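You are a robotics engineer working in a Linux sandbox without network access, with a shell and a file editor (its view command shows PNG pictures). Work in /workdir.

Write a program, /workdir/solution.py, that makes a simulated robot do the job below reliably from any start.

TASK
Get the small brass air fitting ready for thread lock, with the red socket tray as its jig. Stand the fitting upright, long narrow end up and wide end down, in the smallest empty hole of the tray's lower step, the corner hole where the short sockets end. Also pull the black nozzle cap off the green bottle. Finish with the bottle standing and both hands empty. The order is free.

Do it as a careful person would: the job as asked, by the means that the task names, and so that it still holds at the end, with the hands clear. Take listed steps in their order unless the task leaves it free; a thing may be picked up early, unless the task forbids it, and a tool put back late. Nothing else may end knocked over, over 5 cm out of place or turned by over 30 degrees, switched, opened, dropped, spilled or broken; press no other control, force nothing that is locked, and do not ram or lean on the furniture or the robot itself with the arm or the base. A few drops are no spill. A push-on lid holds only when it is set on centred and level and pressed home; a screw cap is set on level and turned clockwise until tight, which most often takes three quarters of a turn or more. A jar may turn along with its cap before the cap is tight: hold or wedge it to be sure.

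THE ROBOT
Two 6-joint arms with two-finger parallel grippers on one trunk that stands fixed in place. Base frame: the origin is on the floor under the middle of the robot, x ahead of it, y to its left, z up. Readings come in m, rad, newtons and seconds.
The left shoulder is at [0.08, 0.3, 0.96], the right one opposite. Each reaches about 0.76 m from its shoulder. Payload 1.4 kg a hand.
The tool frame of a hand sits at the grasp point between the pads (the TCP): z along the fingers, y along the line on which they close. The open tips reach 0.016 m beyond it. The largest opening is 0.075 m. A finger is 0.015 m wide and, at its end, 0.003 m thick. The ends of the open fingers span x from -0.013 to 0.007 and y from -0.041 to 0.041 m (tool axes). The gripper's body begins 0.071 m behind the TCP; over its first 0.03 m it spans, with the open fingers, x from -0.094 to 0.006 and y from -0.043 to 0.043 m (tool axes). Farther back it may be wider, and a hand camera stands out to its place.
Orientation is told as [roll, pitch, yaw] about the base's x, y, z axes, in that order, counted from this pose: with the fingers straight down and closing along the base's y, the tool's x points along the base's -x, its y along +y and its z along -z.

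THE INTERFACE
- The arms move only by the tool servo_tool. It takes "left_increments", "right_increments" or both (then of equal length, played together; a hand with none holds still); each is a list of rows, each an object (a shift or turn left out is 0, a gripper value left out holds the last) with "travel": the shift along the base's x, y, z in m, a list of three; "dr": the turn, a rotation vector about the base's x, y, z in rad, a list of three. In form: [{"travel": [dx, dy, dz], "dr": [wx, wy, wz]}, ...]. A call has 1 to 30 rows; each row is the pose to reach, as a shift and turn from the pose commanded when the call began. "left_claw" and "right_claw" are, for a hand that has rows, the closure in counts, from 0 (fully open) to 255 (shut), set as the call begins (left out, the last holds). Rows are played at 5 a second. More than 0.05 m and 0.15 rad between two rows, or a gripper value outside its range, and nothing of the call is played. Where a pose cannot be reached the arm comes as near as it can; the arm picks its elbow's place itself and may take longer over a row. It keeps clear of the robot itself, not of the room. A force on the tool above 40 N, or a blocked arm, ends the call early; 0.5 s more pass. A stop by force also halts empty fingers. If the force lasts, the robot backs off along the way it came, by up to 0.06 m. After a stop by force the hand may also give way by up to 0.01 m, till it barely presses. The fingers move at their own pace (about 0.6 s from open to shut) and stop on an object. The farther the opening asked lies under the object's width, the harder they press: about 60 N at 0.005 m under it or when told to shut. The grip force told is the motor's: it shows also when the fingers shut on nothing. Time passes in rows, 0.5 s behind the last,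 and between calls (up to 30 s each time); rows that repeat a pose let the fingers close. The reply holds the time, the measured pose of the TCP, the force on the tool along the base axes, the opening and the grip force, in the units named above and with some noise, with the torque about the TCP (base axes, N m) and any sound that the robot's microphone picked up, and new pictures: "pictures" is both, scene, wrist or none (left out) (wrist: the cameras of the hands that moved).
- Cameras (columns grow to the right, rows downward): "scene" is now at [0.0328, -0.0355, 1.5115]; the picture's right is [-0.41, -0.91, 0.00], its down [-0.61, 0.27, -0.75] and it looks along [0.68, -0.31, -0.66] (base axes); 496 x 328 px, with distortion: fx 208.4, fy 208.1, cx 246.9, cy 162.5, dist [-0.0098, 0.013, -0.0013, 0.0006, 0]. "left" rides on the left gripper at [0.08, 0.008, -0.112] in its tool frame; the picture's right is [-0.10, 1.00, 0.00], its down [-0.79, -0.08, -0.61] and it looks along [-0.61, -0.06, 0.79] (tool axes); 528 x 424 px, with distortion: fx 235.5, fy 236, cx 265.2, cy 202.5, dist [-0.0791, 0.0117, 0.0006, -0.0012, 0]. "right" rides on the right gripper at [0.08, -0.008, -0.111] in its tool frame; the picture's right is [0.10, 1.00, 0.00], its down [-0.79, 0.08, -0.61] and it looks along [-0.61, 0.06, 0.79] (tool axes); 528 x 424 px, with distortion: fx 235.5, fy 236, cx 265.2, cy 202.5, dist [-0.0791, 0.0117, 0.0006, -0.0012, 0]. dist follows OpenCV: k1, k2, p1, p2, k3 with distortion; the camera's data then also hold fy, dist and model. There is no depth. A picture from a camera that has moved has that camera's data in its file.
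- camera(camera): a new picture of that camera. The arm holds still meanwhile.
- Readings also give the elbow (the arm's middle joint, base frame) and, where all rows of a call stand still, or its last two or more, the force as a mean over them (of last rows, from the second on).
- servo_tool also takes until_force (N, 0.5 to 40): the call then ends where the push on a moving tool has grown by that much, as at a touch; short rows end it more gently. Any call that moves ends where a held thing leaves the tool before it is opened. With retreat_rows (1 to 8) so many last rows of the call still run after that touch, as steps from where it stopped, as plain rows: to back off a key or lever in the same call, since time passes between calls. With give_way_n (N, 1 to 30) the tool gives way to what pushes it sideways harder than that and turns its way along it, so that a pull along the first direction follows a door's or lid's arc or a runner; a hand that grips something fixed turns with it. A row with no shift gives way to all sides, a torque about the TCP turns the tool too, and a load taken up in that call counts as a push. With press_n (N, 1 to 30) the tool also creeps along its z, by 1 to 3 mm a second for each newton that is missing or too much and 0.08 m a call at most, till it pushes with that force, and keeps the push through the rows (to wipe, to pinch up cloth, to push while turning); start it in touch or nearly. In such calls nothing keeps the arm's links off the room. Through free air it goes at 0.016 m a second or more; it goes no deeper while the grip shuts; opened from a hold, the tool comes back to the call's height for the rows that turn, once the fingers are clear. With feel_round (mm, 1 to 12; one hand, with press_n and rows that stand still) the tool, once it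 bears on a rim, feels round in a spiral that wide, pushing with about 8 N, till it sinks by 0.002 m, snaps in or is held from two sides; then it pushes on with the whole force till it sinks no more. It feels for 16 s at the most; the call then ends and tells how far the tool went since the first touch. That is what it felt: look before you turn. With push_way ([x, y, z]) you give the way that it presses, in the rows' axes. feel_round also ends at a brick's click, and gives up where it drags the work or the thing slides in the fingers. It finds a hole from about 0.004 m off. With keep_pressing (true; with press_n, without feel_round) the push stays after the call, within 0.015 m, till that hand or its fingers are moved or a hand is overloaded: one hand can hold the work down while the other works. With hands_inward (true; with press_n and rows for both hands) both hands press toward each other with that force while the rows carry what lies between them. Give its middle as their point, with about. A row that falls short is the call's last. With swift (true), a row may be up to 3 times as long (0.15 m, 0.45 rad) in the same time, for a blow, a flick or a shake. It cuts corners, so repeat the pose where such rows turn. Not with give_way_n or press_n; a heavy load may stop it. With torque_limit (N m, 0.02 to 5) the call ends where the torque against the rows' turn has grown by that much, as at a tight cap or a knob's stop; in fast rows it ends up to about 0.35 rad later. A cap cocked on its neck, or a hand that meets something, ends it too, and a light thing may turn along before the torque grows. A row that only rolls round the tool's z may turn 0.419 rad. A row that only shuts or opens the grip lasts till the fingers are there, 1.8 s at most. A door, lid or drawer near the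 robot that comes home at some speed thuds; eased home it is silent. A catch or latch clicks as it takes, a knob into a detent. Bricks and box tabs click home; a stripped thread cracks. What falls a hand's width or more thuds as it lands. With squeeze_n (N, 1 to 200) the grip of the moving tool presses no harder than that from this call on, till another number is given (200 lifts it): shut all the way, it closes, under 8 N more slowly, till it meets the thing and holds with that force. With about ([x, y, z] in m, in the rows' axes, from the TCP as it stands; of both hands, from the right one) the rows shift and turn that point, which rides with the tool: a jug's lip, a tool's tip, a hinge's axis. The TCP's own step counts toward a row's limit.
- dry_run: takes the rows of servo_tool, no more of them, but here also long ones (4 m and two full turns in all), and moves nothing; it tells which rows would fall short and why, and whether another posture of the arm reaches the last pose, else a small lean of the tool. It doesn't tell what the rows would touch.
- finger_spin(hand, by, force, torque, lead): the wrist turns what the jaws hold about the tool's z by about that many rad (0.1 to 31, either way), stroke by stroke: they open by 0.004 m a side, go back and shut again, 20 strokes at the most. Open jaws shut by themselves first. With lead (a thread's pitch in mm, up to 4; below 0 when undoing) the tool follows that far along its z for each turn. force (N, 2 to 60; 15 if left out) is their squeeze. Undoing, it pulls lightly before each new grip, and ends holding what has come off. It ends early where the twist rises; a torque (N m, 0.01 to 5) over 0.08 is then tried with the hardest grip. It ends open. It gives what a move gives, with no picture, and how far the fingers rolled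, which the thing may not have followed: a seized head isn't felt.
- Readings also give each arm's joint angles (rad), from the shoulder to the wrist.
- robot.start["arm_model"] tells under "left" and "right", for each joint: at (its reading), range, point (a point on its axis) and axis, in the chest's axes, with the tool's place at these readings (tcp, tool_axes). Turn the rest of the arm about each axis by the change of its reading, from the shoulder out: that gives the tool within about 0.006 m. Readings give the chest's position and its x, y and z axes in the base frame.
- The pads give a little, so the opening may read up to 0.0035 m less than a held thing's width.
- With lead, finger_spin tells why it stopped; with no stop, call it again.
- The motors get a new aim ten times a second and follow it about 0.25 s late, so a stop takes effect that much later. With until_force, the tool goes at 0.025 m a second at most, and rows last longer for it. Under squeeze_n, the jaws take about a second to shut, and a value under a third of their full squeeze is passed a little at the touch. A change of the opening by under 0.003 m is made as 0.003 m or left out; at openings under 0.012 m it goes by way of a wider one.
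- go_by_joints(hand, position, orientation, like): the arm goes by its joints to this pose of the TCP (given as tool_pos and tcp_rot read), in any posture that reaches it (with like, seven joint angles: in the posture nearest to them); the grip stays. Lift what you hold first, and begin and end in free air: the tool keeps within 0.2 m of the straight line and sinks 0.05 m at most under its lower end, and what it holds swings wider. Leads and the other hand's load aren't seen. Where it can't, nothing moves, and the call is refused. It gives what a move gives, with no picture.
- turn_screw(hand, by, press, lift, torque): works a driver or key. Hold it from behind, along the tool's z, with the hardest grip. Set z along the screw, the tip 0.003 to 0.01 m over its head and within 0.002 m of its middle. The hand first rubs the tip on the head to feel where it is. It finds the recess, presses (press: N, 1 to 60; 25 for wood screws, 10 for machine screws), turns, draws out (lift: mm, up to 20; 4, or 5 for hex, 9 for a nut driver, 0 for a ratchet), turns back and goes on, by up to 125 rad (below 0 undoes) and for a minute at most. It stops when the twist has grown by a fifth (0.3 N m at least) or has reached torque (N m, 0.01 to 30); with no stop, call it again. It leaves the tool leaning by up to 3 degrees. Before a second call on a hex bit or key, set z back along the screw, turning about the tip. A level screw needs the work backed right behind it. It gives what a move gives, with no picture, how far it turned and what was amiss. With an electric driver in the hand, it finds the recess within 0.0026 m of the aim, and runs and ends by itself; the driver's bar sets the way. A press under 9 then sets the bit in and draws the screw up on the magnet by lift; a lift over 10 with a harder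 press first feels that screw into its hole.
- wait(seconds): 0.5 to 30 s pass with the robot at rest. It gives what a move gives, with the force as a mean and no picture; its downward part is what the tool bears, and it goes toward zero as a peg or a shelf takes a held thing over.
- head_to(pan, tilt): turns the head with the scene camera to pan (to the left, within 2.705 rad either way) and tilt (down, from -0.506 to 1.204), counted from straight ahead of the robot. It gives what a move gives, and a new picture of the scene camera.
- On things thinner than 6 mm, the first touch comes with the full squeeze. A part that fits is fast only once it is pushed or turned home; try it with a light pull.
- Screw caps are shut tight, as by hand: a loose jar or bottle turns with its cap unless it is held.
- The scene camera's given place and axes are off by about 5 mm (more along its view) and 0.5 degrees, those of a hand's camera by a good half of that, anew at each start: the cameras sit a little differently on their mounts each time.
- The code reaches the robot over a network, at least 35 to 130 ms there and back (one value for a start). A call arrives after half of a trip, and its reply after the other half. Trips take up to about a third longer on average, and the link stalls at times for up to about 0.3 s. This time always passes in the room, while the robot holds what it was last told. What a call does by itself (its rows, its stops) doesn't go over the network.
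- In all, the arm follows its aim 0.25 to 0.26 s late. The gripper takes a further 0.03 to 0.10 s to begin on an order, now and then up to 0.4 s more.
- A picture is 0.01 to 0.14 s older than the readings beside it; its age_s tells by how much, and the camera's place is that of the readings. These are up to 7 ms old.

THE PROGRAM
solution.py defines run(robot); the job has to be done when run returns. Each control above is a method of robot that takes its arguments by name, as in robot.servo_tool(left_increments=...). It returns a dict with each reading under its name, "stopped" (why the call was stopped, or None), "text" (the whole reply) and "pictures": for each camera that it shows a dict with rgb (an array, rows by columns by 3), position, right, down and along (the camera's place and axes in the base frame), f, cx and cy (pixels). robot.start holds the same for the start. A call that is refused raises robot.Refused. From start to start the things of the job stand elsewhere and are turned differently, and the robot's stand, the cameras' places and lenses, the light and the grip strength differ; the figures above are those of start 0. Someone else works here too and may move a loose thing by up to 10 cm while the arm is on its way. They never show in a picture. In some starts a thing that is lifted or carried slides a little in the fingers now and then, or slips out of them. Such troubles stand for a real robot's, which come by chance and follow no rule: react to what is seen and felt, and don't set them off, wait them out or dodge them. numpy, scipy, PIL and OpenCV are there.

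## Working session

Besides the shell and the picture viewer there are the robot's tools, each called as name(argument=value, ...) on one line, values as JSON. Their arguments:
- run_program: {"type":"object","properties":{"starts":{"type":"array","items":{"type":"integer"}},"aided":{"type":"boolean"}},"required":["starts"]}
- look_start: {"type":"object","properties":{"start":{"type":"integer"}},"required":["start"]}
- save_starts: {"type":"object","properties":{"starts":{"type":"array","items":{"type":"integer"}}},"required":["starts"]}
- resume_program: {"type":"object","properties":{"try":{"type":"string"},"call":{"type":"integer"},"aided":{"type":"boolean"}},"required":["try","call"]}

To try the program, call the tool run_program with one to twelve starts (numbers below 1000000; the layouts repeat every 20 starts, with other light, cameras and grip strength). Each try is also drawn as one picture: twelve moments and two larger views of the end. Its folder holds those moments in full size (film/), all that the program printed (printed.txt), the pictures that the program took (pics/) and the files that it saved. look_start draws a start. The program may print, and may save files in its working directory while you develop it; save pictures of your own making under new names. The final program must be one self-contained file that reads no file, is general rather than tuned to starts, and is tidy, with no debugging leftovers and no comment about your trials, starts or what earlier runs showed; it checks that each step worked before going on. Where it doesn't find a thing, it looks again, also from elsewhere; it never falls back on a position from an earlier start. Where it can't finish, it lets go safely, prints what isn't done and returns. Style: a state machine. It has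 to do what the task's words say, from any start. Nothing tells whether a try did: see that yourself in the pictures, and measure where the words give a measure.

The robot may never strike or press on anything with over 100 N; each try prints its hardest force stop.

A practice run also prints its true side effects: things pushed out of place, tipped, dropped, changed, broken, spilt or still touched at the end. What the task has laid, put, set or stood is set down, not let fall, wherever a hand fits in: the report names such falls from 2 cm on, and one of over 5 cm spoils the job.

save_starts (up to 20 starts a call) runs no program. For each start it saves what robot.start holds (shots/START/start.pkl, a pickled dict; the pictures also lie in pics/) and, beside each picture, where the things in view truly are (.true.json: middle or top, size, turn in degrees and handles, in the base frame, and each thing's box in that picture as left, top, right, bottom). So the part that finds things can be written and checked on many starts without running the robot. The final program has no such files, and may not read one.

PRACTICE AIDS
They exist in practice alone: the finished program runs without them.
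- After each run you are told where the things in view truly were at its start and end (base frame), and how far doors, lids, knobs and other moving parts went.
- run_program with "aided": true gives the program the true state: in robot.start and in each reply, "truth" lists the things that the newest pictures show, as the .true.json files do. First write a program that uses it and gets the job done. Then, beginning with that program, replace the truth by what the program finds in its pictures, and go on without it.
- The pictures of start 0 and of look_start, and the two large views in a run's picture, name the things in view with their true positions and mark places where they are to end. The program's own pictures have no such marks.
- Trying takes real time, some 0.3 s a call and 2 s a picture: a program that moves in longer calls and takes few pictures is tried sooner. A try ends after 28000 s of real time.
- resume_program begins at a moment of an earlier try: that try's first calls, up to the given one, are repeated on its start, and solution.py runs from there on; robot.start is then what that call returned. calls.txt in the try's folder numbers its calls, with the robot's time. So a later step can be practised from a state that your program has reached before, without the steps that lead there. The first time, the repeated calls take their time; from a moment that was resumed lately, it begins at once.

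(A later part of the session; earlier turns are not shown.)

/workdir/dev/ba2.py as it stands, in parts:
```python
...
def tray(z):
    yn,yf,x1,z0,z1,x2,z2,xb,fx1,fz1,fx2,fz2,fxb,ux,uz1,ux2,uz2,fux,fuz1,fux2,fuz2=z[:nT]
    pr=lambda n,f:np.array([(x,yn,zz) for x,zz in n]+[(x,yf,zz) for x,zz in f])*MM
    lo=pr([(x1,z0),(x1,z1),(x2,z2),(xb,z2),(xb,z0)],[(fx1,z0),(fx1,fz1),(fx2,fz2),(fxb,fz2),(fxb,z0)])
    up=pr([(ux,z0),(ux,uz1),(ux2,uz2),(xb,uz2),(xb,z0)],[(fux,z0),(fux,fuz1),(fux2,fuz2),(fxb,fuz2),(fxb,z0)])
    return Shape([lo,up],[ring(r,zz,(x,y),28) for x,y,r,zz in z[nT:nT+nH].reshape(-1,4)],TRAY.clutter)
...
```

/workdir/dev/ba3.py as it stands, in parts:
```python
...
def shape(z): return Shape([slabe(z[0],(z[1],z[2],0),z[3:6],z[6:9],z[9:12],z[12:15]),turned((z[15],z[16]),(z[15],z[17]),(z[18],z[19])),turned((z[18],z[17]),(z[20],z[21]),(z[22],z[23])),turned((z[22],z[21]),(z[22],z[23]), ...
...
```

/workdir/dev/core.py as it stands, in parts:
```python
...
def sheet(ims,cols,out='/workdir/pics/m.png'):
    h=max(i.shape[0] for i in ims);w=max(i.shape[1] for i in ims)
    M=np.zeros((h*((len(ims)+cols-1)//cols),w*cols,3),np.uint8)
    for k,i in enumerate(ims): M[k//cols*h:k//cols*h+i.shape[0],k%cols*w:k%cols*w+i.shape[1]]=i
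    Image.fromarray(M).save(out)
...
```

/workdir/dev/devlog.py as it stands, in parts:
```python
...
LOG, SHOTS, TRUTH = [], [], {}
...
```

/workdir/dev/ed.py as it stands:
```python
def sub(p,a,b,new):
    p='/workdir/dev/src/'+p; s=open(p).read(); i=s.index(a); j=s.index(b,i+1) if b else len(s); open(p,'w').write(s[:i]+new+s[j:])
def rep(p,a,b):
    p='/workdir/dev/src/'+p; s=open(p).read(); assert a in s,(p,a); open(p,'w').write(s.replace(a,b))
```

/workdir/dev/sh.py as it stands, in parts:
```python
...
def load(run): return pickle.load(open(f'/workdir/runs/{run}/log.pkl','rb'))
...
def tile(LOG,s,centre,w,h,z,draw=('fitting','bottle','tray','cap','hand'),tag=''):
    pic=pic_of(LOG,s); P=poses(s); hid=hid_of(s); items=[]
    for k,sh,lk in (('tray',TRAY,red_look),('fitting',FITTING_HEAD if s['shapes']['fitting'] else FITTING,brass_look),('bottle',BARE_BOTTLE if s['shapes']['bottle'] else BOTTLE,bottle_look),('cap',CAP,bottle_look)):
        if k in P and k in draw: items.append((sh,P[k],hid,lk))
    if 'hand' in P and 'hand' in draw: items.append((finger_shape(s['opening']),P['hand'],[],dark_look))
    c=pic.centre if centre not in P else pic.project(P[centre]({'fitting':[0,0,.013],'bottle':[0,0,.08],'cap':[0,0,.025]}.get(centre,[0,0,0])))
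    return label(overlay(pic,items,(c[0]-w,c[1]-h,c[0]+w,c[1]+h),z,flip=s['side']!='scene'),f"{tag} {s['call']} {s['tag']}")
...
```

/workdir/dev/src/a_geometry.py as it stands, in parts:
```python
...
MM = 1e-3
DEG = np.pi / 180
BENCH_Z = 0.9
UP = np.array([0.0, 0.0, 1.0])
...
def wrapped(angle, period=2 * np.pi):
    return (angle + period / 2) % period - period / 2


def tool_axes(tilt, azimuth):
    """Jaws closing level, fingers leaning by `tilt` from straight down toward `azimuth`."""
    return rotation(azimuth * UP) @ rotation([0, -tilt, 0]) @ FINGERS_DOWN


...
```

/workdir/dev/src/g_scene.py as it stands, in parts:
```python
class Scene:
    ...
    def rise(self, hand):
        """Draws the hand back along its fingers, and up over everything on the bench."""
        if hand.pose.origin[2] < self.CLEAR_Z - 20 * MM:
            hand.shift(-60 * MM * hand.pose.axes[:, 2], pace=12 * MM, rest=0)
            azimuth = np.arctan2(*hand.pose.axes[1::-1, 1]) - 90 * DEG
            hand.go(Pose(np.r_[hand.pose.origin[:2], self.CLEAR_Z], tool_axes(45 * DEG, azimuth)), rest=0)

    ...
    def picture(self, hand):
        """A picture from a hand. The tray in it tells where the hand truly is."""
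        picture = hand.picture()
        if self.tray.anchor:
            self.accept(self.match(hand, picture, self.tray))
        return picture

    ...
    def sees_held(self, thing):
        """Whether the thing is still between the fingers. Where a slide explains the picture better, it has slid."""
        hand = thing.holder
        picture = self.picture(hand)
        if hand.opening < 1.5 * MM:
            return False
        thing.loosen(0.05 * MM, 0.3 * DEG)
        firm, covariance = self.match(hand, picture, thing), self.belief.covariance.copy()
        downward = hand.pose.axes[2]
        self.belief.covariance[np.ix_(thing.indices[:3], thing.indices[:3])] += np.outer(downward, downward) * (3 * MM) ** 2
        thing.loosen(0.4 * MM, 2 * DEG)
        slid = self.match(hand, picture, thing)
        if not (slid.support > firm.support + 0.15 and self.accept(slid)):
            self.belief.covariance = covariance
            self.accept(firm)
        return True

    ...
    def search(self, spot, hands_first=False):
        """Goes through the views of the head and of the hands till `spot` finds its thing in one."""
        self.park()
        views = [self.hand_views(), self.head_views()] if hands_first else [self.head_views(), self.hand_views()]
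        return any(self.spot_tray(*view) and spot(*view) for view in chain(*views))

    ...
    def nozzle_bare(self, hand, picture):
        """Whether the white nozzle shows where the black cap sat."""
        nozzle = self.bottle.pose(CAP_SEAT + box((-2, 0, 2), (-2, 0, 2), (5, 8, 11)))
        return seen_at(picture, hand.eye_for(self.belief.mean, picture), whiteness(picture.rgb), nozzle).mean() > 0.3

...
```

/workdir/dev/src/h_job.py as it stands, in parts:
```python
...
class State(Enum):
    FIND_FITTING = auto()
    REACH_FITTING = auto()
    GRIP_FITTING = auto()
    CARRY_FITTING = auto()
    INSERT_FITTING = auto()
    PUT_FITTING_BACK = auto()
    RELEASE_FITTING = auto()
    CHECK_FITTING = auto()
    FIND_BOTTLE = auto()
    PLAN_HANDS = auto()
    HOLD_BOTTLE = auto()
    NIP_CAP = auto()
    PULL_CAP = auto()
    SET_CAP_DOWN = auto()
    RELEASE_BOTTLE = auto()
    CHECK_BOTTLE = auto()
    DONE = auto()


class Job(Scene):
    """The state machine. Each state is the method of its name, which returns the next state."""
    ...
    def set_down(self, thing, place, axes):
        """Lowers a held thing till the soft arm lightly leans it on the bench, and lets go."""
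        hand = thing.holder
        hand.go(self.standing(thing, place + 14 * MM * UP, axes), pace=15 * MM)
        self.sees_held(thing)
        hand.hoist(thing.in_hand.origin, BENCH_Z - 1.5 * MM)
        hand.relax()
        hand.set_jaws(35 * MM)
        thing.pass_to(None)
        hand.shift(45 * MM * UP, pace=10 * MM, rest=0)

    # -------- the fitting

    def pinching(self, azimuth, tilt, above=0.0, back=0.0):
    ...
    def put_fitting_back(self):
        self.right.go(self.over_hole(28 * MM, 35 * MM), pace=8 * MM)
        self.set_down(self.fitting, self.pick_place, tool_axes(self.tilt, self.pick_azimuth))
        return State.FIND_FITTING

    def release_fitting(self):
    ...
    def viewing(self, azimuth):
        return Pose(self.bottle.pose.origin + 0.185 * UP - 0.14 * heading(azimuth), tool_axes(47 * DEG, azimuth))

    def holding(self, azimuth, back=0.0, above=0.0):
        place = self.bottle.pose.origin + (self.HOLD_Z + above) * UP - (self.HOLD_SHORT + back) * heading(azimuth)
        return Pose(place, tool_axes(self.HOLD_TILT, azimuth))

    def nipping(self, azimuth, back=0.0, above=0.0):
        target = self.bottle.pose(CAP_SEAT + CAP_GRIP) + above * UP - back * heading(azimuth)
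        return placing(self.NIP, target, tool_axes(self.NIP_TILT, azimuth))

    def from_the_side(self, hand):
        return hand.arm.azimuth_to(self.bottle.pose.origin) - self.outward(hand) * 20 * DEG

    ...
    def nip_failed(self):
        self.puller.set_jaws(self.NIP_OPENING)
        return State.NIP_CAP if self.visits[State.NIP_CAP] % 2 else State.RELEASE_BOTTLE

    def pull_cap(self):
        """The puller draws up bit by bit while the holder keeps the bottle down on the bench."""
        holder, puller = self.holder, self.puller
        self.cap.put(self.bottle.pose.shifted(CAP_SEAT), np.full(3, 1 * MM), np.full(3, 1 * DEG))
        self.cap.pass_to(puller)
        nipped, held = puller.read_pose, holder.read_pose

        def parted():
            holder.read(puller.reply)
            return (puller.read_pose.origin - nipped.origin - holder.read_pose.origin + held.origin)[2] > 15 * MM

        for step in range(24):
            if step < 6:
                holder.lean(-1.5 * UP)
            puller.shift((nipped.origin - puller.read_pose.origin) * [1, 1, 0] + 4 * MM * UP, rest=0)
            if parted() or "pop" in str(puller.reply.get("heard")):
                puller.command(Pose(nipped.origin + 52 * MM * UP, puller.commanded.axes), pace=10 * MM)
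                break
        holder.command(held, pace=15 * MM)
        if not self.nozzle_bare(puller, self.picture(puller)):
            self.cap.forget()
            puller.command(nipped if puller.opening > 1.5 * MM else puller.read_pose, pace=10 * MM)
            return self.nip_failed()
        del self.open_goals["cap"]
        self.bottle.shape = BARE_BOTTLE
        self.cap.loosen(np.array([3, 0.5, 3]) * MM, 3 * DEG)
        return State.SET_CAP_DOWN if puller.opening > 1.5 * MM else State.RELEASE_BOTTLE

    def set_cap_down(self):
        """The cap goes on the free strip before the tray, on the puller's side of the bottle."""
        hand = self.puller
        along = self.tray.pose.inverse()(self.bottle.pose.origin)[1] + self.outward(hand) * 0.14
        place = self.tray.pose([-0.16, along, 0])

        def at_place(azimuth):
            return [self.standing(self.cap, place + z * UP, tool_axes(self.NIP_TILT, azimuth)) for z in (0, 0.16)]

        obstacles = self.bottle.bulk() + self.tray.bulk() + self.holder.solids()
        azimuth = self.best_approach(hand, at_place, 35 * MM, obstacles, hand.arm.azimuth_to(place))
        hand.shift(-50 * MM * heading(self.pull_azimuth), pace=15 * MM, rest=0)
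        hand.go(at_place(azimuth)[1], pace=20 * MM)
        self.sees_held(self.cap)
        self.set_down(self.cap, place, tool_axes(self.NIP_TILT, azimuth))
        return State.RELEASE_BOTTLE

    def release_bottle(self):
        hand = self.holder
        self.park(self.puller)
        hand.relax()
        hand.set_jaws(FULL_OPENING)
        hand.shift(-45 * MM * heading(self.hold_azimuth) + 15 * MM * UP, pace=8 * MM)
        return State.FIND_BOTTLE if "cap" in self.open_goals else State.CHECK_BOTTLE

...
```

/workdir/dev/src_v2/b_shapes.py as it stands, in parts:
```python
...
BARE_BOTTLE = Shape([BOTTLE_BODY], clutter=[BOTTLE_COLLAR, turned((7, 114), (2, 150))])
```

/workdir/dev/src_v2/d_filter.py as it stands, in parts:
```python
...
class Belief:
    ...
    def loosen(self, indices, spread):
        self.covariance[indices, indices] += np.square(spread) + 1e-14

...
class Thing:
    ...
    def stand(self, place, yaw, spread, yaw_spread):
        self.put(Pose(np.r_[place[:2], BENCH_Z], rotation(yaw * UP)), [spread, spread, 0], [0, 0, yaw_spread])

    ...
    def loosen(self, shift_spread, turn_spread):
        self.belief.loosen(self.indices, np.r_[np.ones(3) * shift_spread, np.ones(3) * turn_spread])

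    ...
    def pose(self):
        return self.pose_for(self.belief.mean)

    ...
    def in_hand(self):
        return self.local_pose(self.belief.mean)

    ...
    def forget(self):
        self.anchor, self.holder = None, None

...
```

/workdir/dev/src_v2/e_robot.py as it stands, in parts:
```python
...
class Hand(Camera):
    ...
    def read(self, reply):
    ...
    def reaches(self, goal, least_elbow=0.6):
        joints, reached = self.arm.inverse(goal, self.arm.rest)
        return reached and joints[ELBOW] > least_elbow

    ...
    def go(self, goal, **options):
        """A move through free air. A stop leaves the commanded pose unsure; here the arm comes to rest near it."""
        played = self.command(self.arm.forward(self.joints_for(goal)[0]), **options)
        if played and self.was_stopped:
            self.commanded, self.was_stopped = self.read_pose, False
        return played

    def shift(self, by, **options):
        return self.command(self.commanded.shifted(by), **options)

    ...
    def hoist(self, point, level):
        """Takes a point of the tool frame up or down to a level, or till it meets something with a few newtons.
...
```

```bash
cd /workdir/dev; cat > seat.py <<'EOF'
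from sh import *
import os,re
ims=[]
for d in sorted(glob.glob(f'../runs/{sys.argv[1]}_*')):
    run=os.path.basename(d); LOG,SH=load(run)
    s=[s for s in SH if s['name']=='fitting' and s['shapes']['fitting']][-1]
    ims.append(tile(LOG,s,'fitting',40,35,4,(),run[9:]))
sheet(ims,4)
EOF
python3 seat.py 014
```

```text
(no output)
```

View /workdir/pics/m.png

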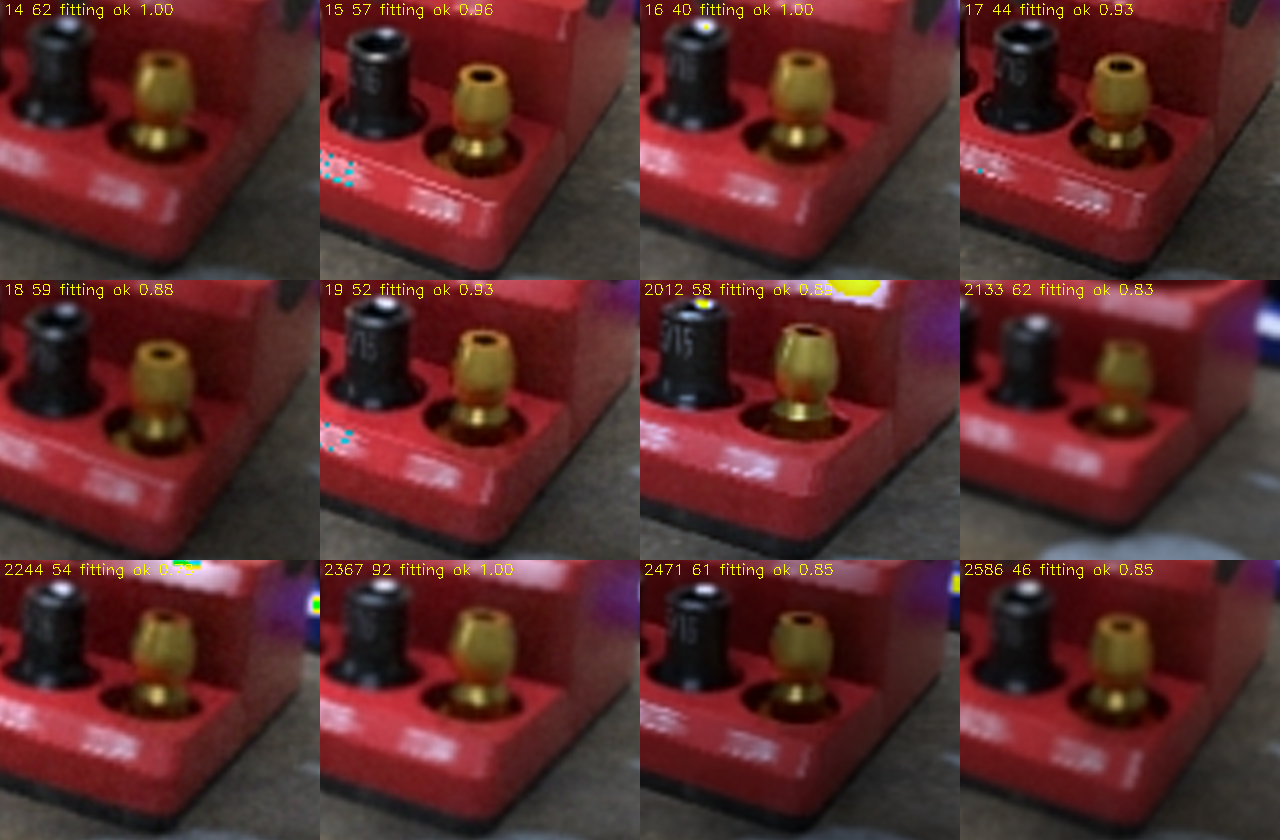

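```bash
cd /workdir/dev; cat > slides.py <<'EOF'
import glob,re,sys,os
import numpy as np
for pre in sys.argv[1:]:
  for d in sorted(glob.glob(f'../runs/{pre}_*')):
    T=open(d+'/trace.txt').read(); out=os.path.basename(d).ljust(15)
    for nm in ('fitting','cap'):
        L=re.findall(nm+r' (ok|NO) n\d+ s(\S+).*tilt ([\d.]+).*inhand \[(.*?)\] w (\S+)',T)
        G=[(np.array(x[3].split(),float),float(x[2]),x[4]) for x in L if x[0]=='ok']
        if G: out+=f' | {nm} {G[0][0]} -> {G[-1][0]} tilt max {max(g[1] for g in G)} w {G[0][2]}..{G[-1][2]} minS {min(x[1] for x in L)}'
    print(out)
EOF
python3 slides.py 014; sed -n '/PULL_CAP/,$p' ../runs/014_start2133/trace.txt | grep -v tray | cut -c1-150
```

```text
014_start14     | fitting [-1.2  0.1  9.7] -> [-0.3  0.3 10.2] tilt max 4.1 w 8.8..8.7 minS 0.44 | cap [-0.5 -0.1  7. ] -> [-0.6 -0.3  7.1] tilt max 3.1 w 5.6..5.6 minS 0.78
014_start15     | fitting [-1.9 -0.  10.1] -> [-1.7  0.  10. ] tilt max 1.1 w 9.0..9.0 minS 0.68 | cap [-0.6 -0.4  7.1] -> [-0.7 -0.4  7.2] tilt max 1.1 w 5.6..5.6 minS 0.67
014_start16     | fitting [-0.6 -0.1  9.5] -> [-0.  -0.1  9.3] tilt max 2.2 w 8.6..8.5 minS 0.63 | cap [-0.1  0.8  9. ] -> [0.1 0.8 8.7] tilt max 1.3 w 5.5..5.5 minS 0.81
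014_start17     | fitting [-0.7  0.1 10.6] -> [-0.2  0.3 11.4] tilt max 1.7 w 9.1..9.1 minS 0.76 | cap [1.  0.1 7.8] -> [1.  0.2 7.9] tilt max 1.9 w 5.5..5.5 minS 0.65
014_start18     | fitting [-1.6 -0.1 10.6] -> [-1.1 -0.1  9.7] tilt max 0.9 w 9.0..9.0 minS 0.74 | cap [-0.9  0.1  8.1] -> [-0.8 -0.   8.5] tilt max 1.1 w 5.5..5.5 minS 0.75
014_start19     | fitting [-0.1  0.1 10.8] -> [ 0.2 -0.  10.3] tilt max 1.5 w 9.0..9.0 minS 0.65 | cap [ 0.5 -0.2  6.7] -> [ 0.4 -0.1  6.6] tilt max 1.2 w 5.6..5.6 minS 0.93
014_start2012   | fitting [-0.5  0.1 11.2] -> [ 0.1  0.1 11.6] tilt max 4.7 w 8.6..8.6 minS 0.57 | cap [12.3 -1.1 10.4] -> [12.2 -0.6 10. ] tilt max 2.1 w 4.2..4.2 minS 0.77
014_start2133   | fitting [-0.3  0.1 10.7] -> [ 0.3  0.1 10.4] tilt max 1.9 w 9.1..8.6 minS 0.73 | cap [0.8 0.5 7.3] -> [0.8 0.6 7.1] tilt max 0.4 w 5.5..5.5 minS 0.71
014_start2244   | fitting [ 2.   0.7 10.3] -> [2.8 0.3 9. ] tilt max 1.5 w 8.5..8.5 minS 0.65 | cap [-1.8 -0.9  9.9] -> [-1.6 -0.9  9.5] tilt max 0.8 w 5.6..5.6 minS 0.75
014_start2367   | fitting [-0.7  0.3 11.6] -> [ 0.  -0.2 12.4] tilt max 3.5 w 9.0..9.2 minS 0.54 | cap [1.  1.1 9.2] -> [1.1 1.2 9.3] tilt max 1.5 w 5.2..5.2 minS 0.72
014_start2471   | fitting [-0.1 -0.  11. ] -> [ 0.   0.1 10.7] tilt max 2.0 w 8.6..8.6 minS 0.76 | cap [-0.3  0.4  9. ] -> [-0.1  0.2  9.5] tilt max 0.6 w 5.3..5.3 minS 0.73
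014_start2586   | fitting [-0.2 -0.  11.2] -> [-0.4 -0.2 12.2] tilt max 1.1 w 8.9..8.9 minS 0.69 | cap [-0.4 -0.5  8.2] -> [ 0.3 -0.3  7.1] tilt max 1.3 w 5.5..5.5 minS 0.51
PULL_CAP call 98 t 122.1 cpu 8
   !! 101 heard pop
  104 nozzle True 1.0 w 5.5
SET_CAP_DOWN call 105 t 128.9 cpu 8
  107 l cap ok n46 s0.71 u0.3 b0.0 est [-59.2 404.5 189.1] tilt 0.2 inhand [0.8 0.5 7.3] w 5.5
  109 l cap ok n65 s1.00 u0.5 b-0.0 est [-56.8 407.   43.2] tilt 0.4 inhand [0.8 0.6 7.1] w 5.5
  110-122 hoist to -1.5 from 18.2 got -0.6 drift [5.2 1.1] lead 0.032
RELEASE_BOTTLE call 126 t 152.9 cpu 9
CHECK_BOTTLE call 132 t 163.5 cpu 9
  136 s bottle ok n41 s1.00 u0.8 b-0.2 est [-144.6  287.8   75. ] tilt 0.0
Done.
```

```bash
cd /workdir/dev; sed -n '/NIP_CAP/,$p' ../runs/014_start2012/trace.txt | grep -v tray | cut -c1-150; cat > pl.py <<'EOF'
from sh import *
import re
for run in sys.argv[1:]:
    LOG,SH=load(run); T=open(f'../runs/{run}/trace.txt').read()
    a=int(re.search(r'PULL_CAP call (\d+)',T).group(1)); b=int(re.search(r'SET_CAP_DOWN call (\d+)',T).group(1))
    holder=re.search(r'plan holder (\w+)',T).group(1); puller='left' if holder=='right' else 'right'
    r0=LOG[a-1][2]
    for i in range(a-1,b+2):
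        n,k,r=LOG[i]
        f=lambda s,key: np.array(r[f'{s}_{key}'])
        print(i,'P' if puller+'_increments' in k else 'H', np.round((f(puller,'tool_pos')-r0[puller+'_tool_pos'])*1e3,1), f(puller,'wrist_force'), round(r[puller+'_opening']*1e3,1), r[puller+'_gripper_force'],'|',np.round((f(holder,'tool_pos')-r0[holder+'_tool_pos'])*1e3,1), f(holder,'wrist_force'), r.get('heard',''))
EOF
python3 pl.py 014_start2012
```

```text
NIP_CAP call 84 t 114.7 cpu 7
  85 l bottle ok n45 s0.83 u0.7 b-0.2 est [-174.   263.4   75. ] tilt 0.1
  87 l bottle ok n40 s0.77 u0.3 b-0.1 est [-174.   263.3   75. ] tilt 0.1
  92 l bottle ok n33 s0.70 u0.5 b0.0 est [-174.   263.3   75. ] tilt 0.1
PULL_CAP call 94 t 127.1 cpu 8
   !! 107 heard pop
  110 nozzle True 1.0 w 4.2
SET_CAP_DOWN call 111 t 143.1 cpu 8
  113 l cap ok n69 s0.77 u4.0 b-0.2 est [-66.3 372.6 179.7] tilt 2.1 inhand [12.3 -1.1 10.4] w 4.2
  115 l cap ok n81 s0.92 u2.6 b-0.2 est [-63.3 377.5  48. ] tilt 1.8 inhand [12.2 -0.6 10. ] w 4.2
  116-121 hoist to -1.5 from 23.1 got -0.9 drift [-2.5  0.7] lead 0.020
RELEASE_BOTTLE call 125 t 163.8 cpu 9
CHECK_BOTTLE call 131 t 175.1 cpu 9
  135 s bottle ok n44 s1.00 u2.9 b0.2 est [-177.   266.9   75. ] tilt 0.0
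Done.
93 P [0. 0. 0.] [-0.6 -0.2  0.3] 5.4 59.8 | [0. 0. 0.] [ 0.2 -0.4  0.6] 
94 H [0. 0. 0.] [-1.4  0.6 -0.2] 5.4 59.9 | [ 0.   0.  -0.3] [6.9 4.1 3. ] 
95 P [0.3 0.3 0.1] [-5.2  1.  -4.5] 5.4 59.7 | [-0.1  0.6 -0.2] [5.1 1.8 3. ] 
96 H [0.5 0.7 0.1] [-5.3  1.2 -4.8] 5.4 59.9 | [ 0.3  0.8 -1.1] [-2.7 -1.9  3.8] 
97 P [0.2 0.7 0.4] [-3.9  1.  -5.4] 5.4 59.7 | [-0.6  1.1 -1.1] [-1.9 -2.1  3.3] 
98 H [0.2 0.8 0.3] [-4.   1.2 -5.8] 5.4 59.9 | [-0.8  1.2 -1.7] [-4.1 -3.1  2.3] 
99 P [0.4 0.7 0.4] [-5.5  1.6 -7.3] 5.4 60.0 | [-1.1  1.2 -1.6] [-3.  -2.3  3.2] 
100 H [0.3 0.7 0.4] [-4.6  2.1 -6. ] 5.4 60.0 | [-0.9  1.3 -2. ] [6.2 3.1 7.4] 
101 P [-1.   1.1  0.7] [-5.2  1.4 -7.3] 5.4 59.9 | [-2.2  1.6 -2.5] [-3.9 -1.5  4.3] 
102 H [-1.   1.1  0.7] [-4.5  0.8 -7.4] 5.4 59.4 | [-1.9  1.2 -2.7] [1.  0.7 6.9] 
103 P [-0.7  1.   0.7] [-7.1  1.  -8.8] 5.4 60.3 | [-1.9  1.2 -2.8] [-0.9  0.2  5.9] 
104 H [-0.9  1.1  0.8] [-4.6  1.5 -7.5] 5.4 59.9 | [-2.1  1.4 -3.8] [-6.  -3.   6.1] 
105 P [-0.6  0.9  0.9] [ -6.4   2.2 -10.4] 5.4 59.7 | [-2.   1.1 -3.7] [-3.6 -2.3  6.7] 
106 P [-0.2  0.8  1. ] [ -4.9   1.4 -10. ] 5.4 60.4 | [-2.   1.1 -3.7] [-3.2 -1.8  6.8] 
107 P [ 0.9 -0.1 12.1] [ 0.5  0.1 -1.5] 6.6 1.1 | [-2.2  1.1 -3.8] [-4.  -2.6  8.1] pop
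108 P [ 2.  -0.6 44.8] [-0.7 -0.9 -2.7] 4.2 59.7 | [-2.3  1.1 -3.9] [-3.4 -2.3  8. ] 
109 H [ 1.9 -0.7 45. ] [-0.9 -0.9 -2.3] 4.2 60.1 | [-1.1 -0.7  0.3] [-4.8 -2.4 -0.7] 
110 P [ 1.9 -0.6 45.1] [-1.2  0.6 -2.7] 4.2 59.5 | [-2.2 -0.3  0.4] [-0.8 -1.1  0.4] 
111 P [-31.   34.9  50.2] [ 6.4 -0.7  2.6] 4.2 59.9 | [-2.1 -0.3  0.3] [-3.5 -2.5 -0.7] 
112 P [108.1 112.9  52.8] [-7.8  0.  -4.8] 4.2 59.6 | [-2.  -0.3  0.3] [-3.9 -2.2  0.6] 
```

```bash
cd /workdir/dev; python3 pl.py 013_start725 | tail -9; cat > gf.py <<'EOF'
from sh import *
import re,os
for pre in sys.argv[1:]:
  for d in sorted(glob.glob(f'../runs/{pre}_*')):
    run=os.path.basename(d)
    try: LOG,SH=load(run)
    except Exception: continue
    shut={'left':False,'right':False}
    for i,(n,k,r) in enumerate(LOG):
        for s in shut:
            if s+'_claw' in k: shut[s]=k[s+'_claw']==255
            if shut[s] and s+'_gripper_force' in r and r[s+'_gripper_force']<20: print(run,i,s,r[s+'_gripper_force'],r[s+'_opening'],r.get('stopped'),r.get('heard'))
EOF
python3 gf.py 011 012 013 014
```

```text
102 P [-0.6  0.1  0.8] [ -8.1   2.3 -10.8] 5.6 49.9 | [-2.1  1.  -2.3] [0.4 0.2 7.9] 
103 H [-0.3  0.8  0.9] [-4.5  0.  -6.8] 5.6 50.3 | [-2.2  1.  -2.7] [0.3 0.1 9.2] 
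104 P [-0.2  0.8  1. ] [-5.   1.5 -9.8] 5.6 49.5 | [-2.2  0.9 -2.7] [-0.2 -1.   9.3] 
105 P [ 1.6  0.2 15.3] [-1.6  0.7 -3.3] 6.6 0.5 | [-2.2  0.9 -2.8] [-1.   0.   9.3] pop
106 P [ 1.1 -0.7 46.5] [-1.2  0.3 -2.5] 4.6 50.3 | [-2.2  1.  -2.9] [-0.3  1.1  8.7] 
107 H [ 1.1 -0.7 46.7] [-0.7  0.5 -2.3] 4.6 49.8 | [-1.6  1.1  0.2] [-2.5 -0.6 -1.7] 
108 P [ 1.1 -0.7 46.8] [-0.5  0.5 -3. ] 4.6 49.5 | [-1.6  1.1  0.2] [-1.4 -1.6 -0.9] 
109 P [-20.6  42.2  50.5] [ 4.7 -1.8  3. ] 4.6 50.5 | [-1.5  1.1  0.2] [-1.8 -0.7 -0.4] 
110 P [108.9 109.7  52.6] [-4.9  0.8 -4.2] 4.5 49.8 | [-1.3  1.   0.3] [-0.8 -0.9 -1. ] 
013_start725 105 left 0.5 0.0066 None pop
014_start2012 107 left 1.1 0.0066 None pop
014_start2367 147 left 0.3 0.0065 None None
```

```bash
cd /workdir/dev; python3 pl.py 014_start2367 | tail -9;  sed -n '/PULL_CAP/,$p' ../runs/014_start2367/trace.txt | grep -v tray | cut -c1-150; python3 - <<'EOF'
from sh import *
LOG,SH=load('014_start2367')
for i in range(143,158):
    n,k,r=LOG[i]; print(i,r['t'],[x for x in k if 'incr' not in x],r['left_tool_pos'],r['left_opening'],r['left_gripper_force'])
print(LOG[147][2]['text'][:900])
EOF
```

```text
140 P [-0.3  0.4  1.3] [-4.8 -0.5 -7.8] 5.2 53.3 | [-1.5  0.5 -3.8] [-1.6 -0.5  9. ] 
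141 P [-0.8  0.4  1.8] [-4.3 -0.3 -8.5] 5.2 53.4 | [-1.7  0.2 -3.8] [-1.7 -1.7  7.7] 
142 P [-0.8  0.6  2. ] [-5.7  0.7 -9.9] 5.2 52.6 | [-3.1  1.4 -3.8] [-5.2 -3.6  7.8] 
143 P [ 1.   0.2 17.5] [ 0.3  0.8 -1.9] 5.2 52.7 | [-2.4  0.5 -3.8] [-2.7 -1.6  8.3] pop
144 P [-0.8  0.9 52.1] [-7.6 -0.1 -6.6] 5.2 52.6 | [-2.4  0.5 -3.8] [-3.5 -1.9  7.4] 
145 H [-0.8  0.7 52.2] [-4.2  1.2 -3.8] 5.2 53.1 | [-2.4  0.5 -0.1] [-5.5 -3.2  0.2] 
146 P [-0.8  0.7 52.3] [-4.2  0.3 -3.2] 5.2 52.7 | [-2.2  0.2  0.1] [-0.7  0.1  0.4] 
147 P [-27.7  38.2  49.1] [ 5.8 -0.7  3.3] 6.5 0.3 | [-2.1  0.2  0.1] [-0.5  0.  -0.3] 
148 P [-23.7 144.5  44.2] [ 0.7 -0.4 -0.4] 5.2 52.8 | [-1.8 -0.1  0.4] [-0.4  0.2 -0.9] 
PULL_CAP call 129 t 149.3 cpu 8
   !! 143 heard pop
  146 nozzle True 1.0 w 5.2
SET_CAP_DOWN call 147 t 165.4 cpu 9
  149 l cap ok n51 s0.72 u1.2 b-0.0 est [-86.  284.2 177.2] tilt 1.5 inhand [1.  1.1 9.2] w 5.2
  151 l cap ok n52 s0.73 u1.0 b-0.1 est [-84.7 287.6  45.6] tilt 1.5 inhand [1.1 1.2 9.3] w 5.2
  152-155 hoist to -1.5 from 20.6 got -1.3 drift [-3.4  0.2] lead 0.011
RELEASE_BOTTLE call 159 t 183.1 cpu 10
CHECK_BOTTLE call 165 t 193.3 cpu 10
  169 s bottle ok n50 s1.00 u3.4 b0.2 est [-67.3 139.9  75. ] tilt 0.0
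Done.
143 161.4 [] [0.5155, 0.1643, 1.0765] 0.0052 52.7
144 162.7 [] [0.5137, 0.165, 1.1111] 0.0052 52.6
145 164.7 [] [0.5137, 0.1648, 1.1112] 0.0052 53.1
146 165.4 ['pictures'] [0.5137, 0.1648, 1.1113] 0.0052 52.7
147 167.3 [] [0.4868, 0.2023, 1.1081] 0.0065 0.3
148 170.1 [] [0.4908, 0.3086, 1.1032] 0.0052 52.8
149 170.8 ['pictures'] [0.4908, 0.3086, 1.1032] 0.0052 53.2
150 173.9 [] [0.4934, 0.3124, 0.9696] 0.0052 53.1
151 174.7 ['pictures'] [0.4934, 0.3124, 0.9696] 0.0052 53.2
152 175.9 [] [0.4929, 0.3122, 0.9635] 0.0052 53.4
153 176.8 [] [0.4925, 0.312, 0.9568] 0.0052 53.3
154 177.8 [] [0.4928, 0.3122, 0.954] 0.0052 52.8
155 178.8 [] [0.4924, 0.313, 0.9478] 0.0052 52.8
156 179.8 [] [0.4923, 0.3126, 0.9481] 0.0052 52.5
157 181.5 ['left_claw'] [0.4923, 0.3126, 0.9481] 0.0353 0.0
t: 167.3
left_tool_pos: [0.4868, 0.2023, 1.1081]
left_tcp_rot: [-0.044, -0.883, -0.783]
left_wrist_force: [5.8, -0.7, 3.3]
left_torque: [0.04, -0.03, 0.09]
left_opening: 0.0065
left_gripper_force: 0.3
left_joint angles: [0.059, 0.211, 0.0, 1.255, 0.96, 0.995, -0.525]
left_elbow: [0.1351, 0.295, 1.218]
right_tool_pos: [0.5174, 0.1555, 0.9867]
right_tcp_rot: [-0.016, -1.33, 1.534]
right_wrist_force: [-0.5, 0.0, -0.3]
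right_torque: [0.01, -0.01, 0.06]
right_opening: 0.0281
right_gripper_force: 31.0
right_joint angles: [0.597, 0.881, 0.0, 1.052, 0.023, 0.688, -0.307]
right_elbow: [0.245, -0.1741, 1.1278]
left joints allow a turn about the tool's z of: [1.571, -2.618]
chest position: [-0.0001, 0.0001, 0.9599]
chest axes: [[1.0, 0.0, 0.0], [0.0, 1.0, 0.0], [0.0, 0.0, 1.0]]
head pan, tilt: [-0.152, 0.848]
```

```bash
cd /workdir/dev; python3 - <<'EOF'
from sh import *
ims=[]
for run,c in (('014_start2012',110),('014_start2133',104),('013_start725',108)):
    LOG,SH=load(run); p=list(LOG[c][2]['pictures'].values())[0]
    ims.append(cv2.resize(np.uint8(p['rgb'])[::-1,::-1][60:340,150:370],None,fx=2,fy=2,interpolation=cv2.INTER_CUBIC))
sheet(ims,3)
EOF
```

```text
(no output)
```

View /workdir/pics/m.png

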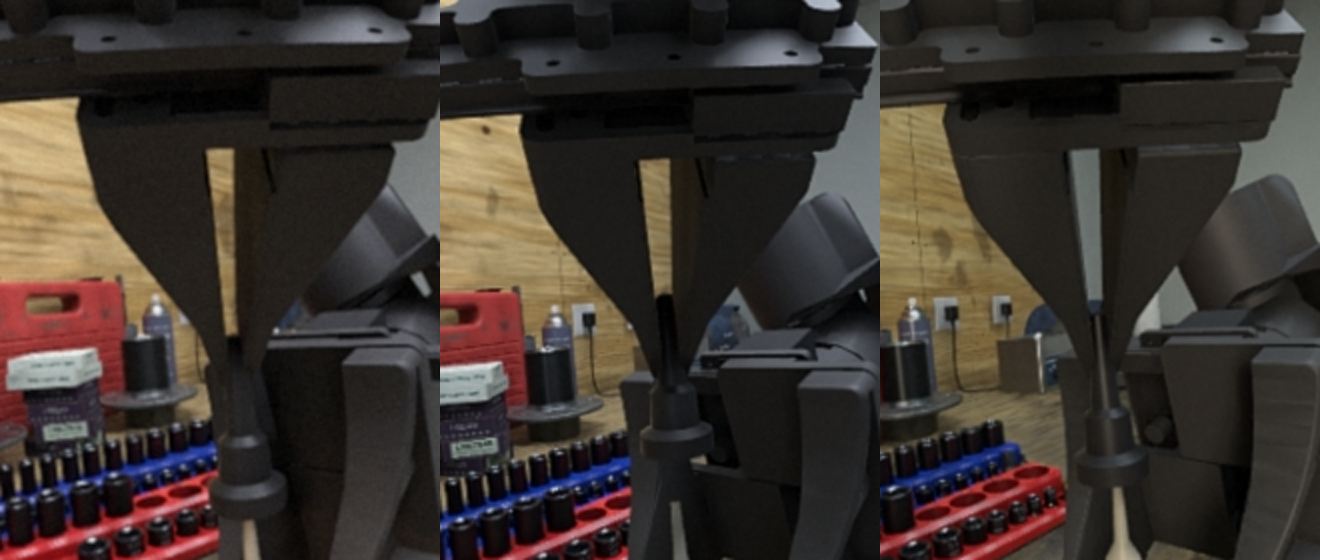

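```bash
cd /workdir/dev; cat > /tmp/e3.py <<'EOF'
import sys; sys.path.insert(0,'/workdir/dev')
from ed import *
rep('h_job.py','nipped.origin + 52 * MM * UP','nipped.origin + 66 * MM * UP')
rep('g_scene.py','''        downward = hand.pose.axes[2]
        self.belief.covariance[np.ix_(thing.indices[:3], thing.indices[:3])] += np.outer(downward, downward) * (3 * MM) ** 2
''','''        slide = 0.1 * thing.shape.span * hand.pose.axes[2]
        self.belief.covariance[np.ix_(thing.indices[:3], thing.indices[:3])] += np.outer(slide, slide)
''')
rep('h_job.py','''    SET_CAP_DOWN = auto()
''','''    SET_CAP_DOWN = auto()
    CHECK_NOZZLE = auto()
''')
rep('h_job.py','''        del self.open_goals["cap"]
        self.bottle.shape = BARE_BOTTLE
        self.cap.loosen(np.array([3, 0.5, 3]) * MM, 3 * DEG)
        return State.SET_CAP_DOWN if puller.opening > 1.5 * MM else State.RELEASE_BOTTLE
''','''        self.cap.loosen(np.array([3, 0.5, 3]) * MM, 3 * DEG)
        return State.SET_CAP_DOWN if puller.opening > 1.5 * MM else State.CHECK_NOZZLE
''')
sub('h_job.py','''        self.sees_held(self.cap)
        self.set_down''','    def release_bottle','''        if not (self.sees_held(self.cap) and self.set_down(self.cap, place, tool_axes(self.NIP_TILT, azimuth))):
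            return State.CHECK_NOZZLE
        return self.uncapped()

    def check_nozzle(self):
        """A cap that has slipped out of the fingers may have fallen back on the bottle."""
        hand = self.puller
        self.cap.forget()
        self.rise(hand)
        hand.go(self.viewing(self.pull_azimuth), rest=2, opening=40 * MM)
        if not self.nozzle_bare(hand, self.picture(hand)):
            return self.nip_failed()
        print("The cap slipped out of the fingers and lies where it fell.")
        return self.uncapped()

    def uncapped(self):
        del self.open_goals["cap"]
        self.bottle.shape = BARE_BOTTLE
        return State.RELEASE_BOTTLE

''')
rep('h_job.py','''        """Lowers a held thing till the soft arm lightly leans it on the bench, and lets go."""''','''        """Lowers a held thing till the soft arm lightly leans it on the bench, and lets go. Tells whether it was there."""''')
rep('h_job.py','''        self.sees_held(thing)
        hand.hoist(thing.in_hand.origin, BENCH_Z - 1.5 * MM)
''','''        if not self.sees_held(thing):
            return False
        hand.hoist(thing.in_hand.origin, BENCH_Z - 1.5 * MM)
''')
rep('h_job.py','''        hand.shift(45 * MM * UP, pace=10 * MM, rest=0)

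''','''        hand.shift(45 * MM * UP, pace=10 * MM, rest=0)
        return True

''')
rep('h_job.py','''        self.set_down(self.fitting, self.pick_place, tool_axes(self.tilt, self.pick_azimuth))
''','''        self.set_down(self.fitting, self.pick_place, tool_axes(self.tilt, self.pick_azimuth))
        self.fitting.forget()
''')
EOF
python3 /tmp/e3.py; cat > plans.py <<'EOF'
from core import *
st=pickle.load(open('../shots/0/start.pkl','rb'))
class R: start=st; Refused=Exception
J=Job(R())
J.tray.stand(np.array([0.9,0,0]),-15*DEG,1e-3,1e-3)
print('      '+' '.join(f'{y:5.2f}' for y in np.arange(-0.2,0.41,0.05)))
for x in np.arange(0.27,0.68,0.05):
    row=''
    for y in np.arange(-0.2,0.41,0.05):
        J.bottle.stand(np.array([x,y]),0,1e-3,1e-3); best=None
        for holder,puller in (J.hands,J.hands[::-1]):
            H=[J.from_the_side(holder)+t*DEG for t in range(-56,57,7)]; P=[J.from_the_side(puller)+t*DEG for t in range(-56,57,7)]
            H=[a for a in H if holder.reaches(J.holding(a)) and holder.reaches(J.holding(a,.07,.02))]
            P=[a for a in P if puller.reaches(J.nipping(a)) and puller.reaches(J.nipping(a,0,.05))]
            for h in H:
                for p in P:
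                    s=abs(wrapped(h-p))/DEG
                    if best is None or s>best[0]: best=(s,holder.name[0])
        row+='    - ' if best is None else f' {best[0]:3.0f}{best[1]} '
    print(f'{x:5.2f} '+row)
EOF
time python3 plans.py
```

```text
      -0.20 -0.15 -0.10 -0.05 -0.00  0.05  0.10  0.15  0.20  0.25  0.30  0.35  0.40
 0.27  178l  177l  179l  177l  178l  177l  179l  177l  178r  178r  167r  134r  102r 
 0.32  180l  179l  177l  179l  180l  179l  177l  179r  180r  179r  163r  139r     - 
 0.37  179l  177l  179l  177l  177l  177l  179r  177r  179r  180r  159r  130r     - 
 0.42  180l  177l  180l  178l  177l  178l  180r  177r  180r  168r  141r     -     - 
 0.47  167l  178l  180l  178l  175r  178r  180r  178r  167r  149r  124r     -     - 
 0.52  156l  158l  161l  155l  148l  155r  161r  158r  156r  131r     -     -     - 
 0.57  110l  133l  128l  122l     -  122r  128r  133r  110r     -     -     -     - 
 0.62     -     -     -     -     -     -     -     -     -     -     -     -     - 
 0.67     -     -     -     -     -     -     -     -     -     -     -     -     - 
real	0m22.628s
user	0m22.809s
sys	0m0.020s
```

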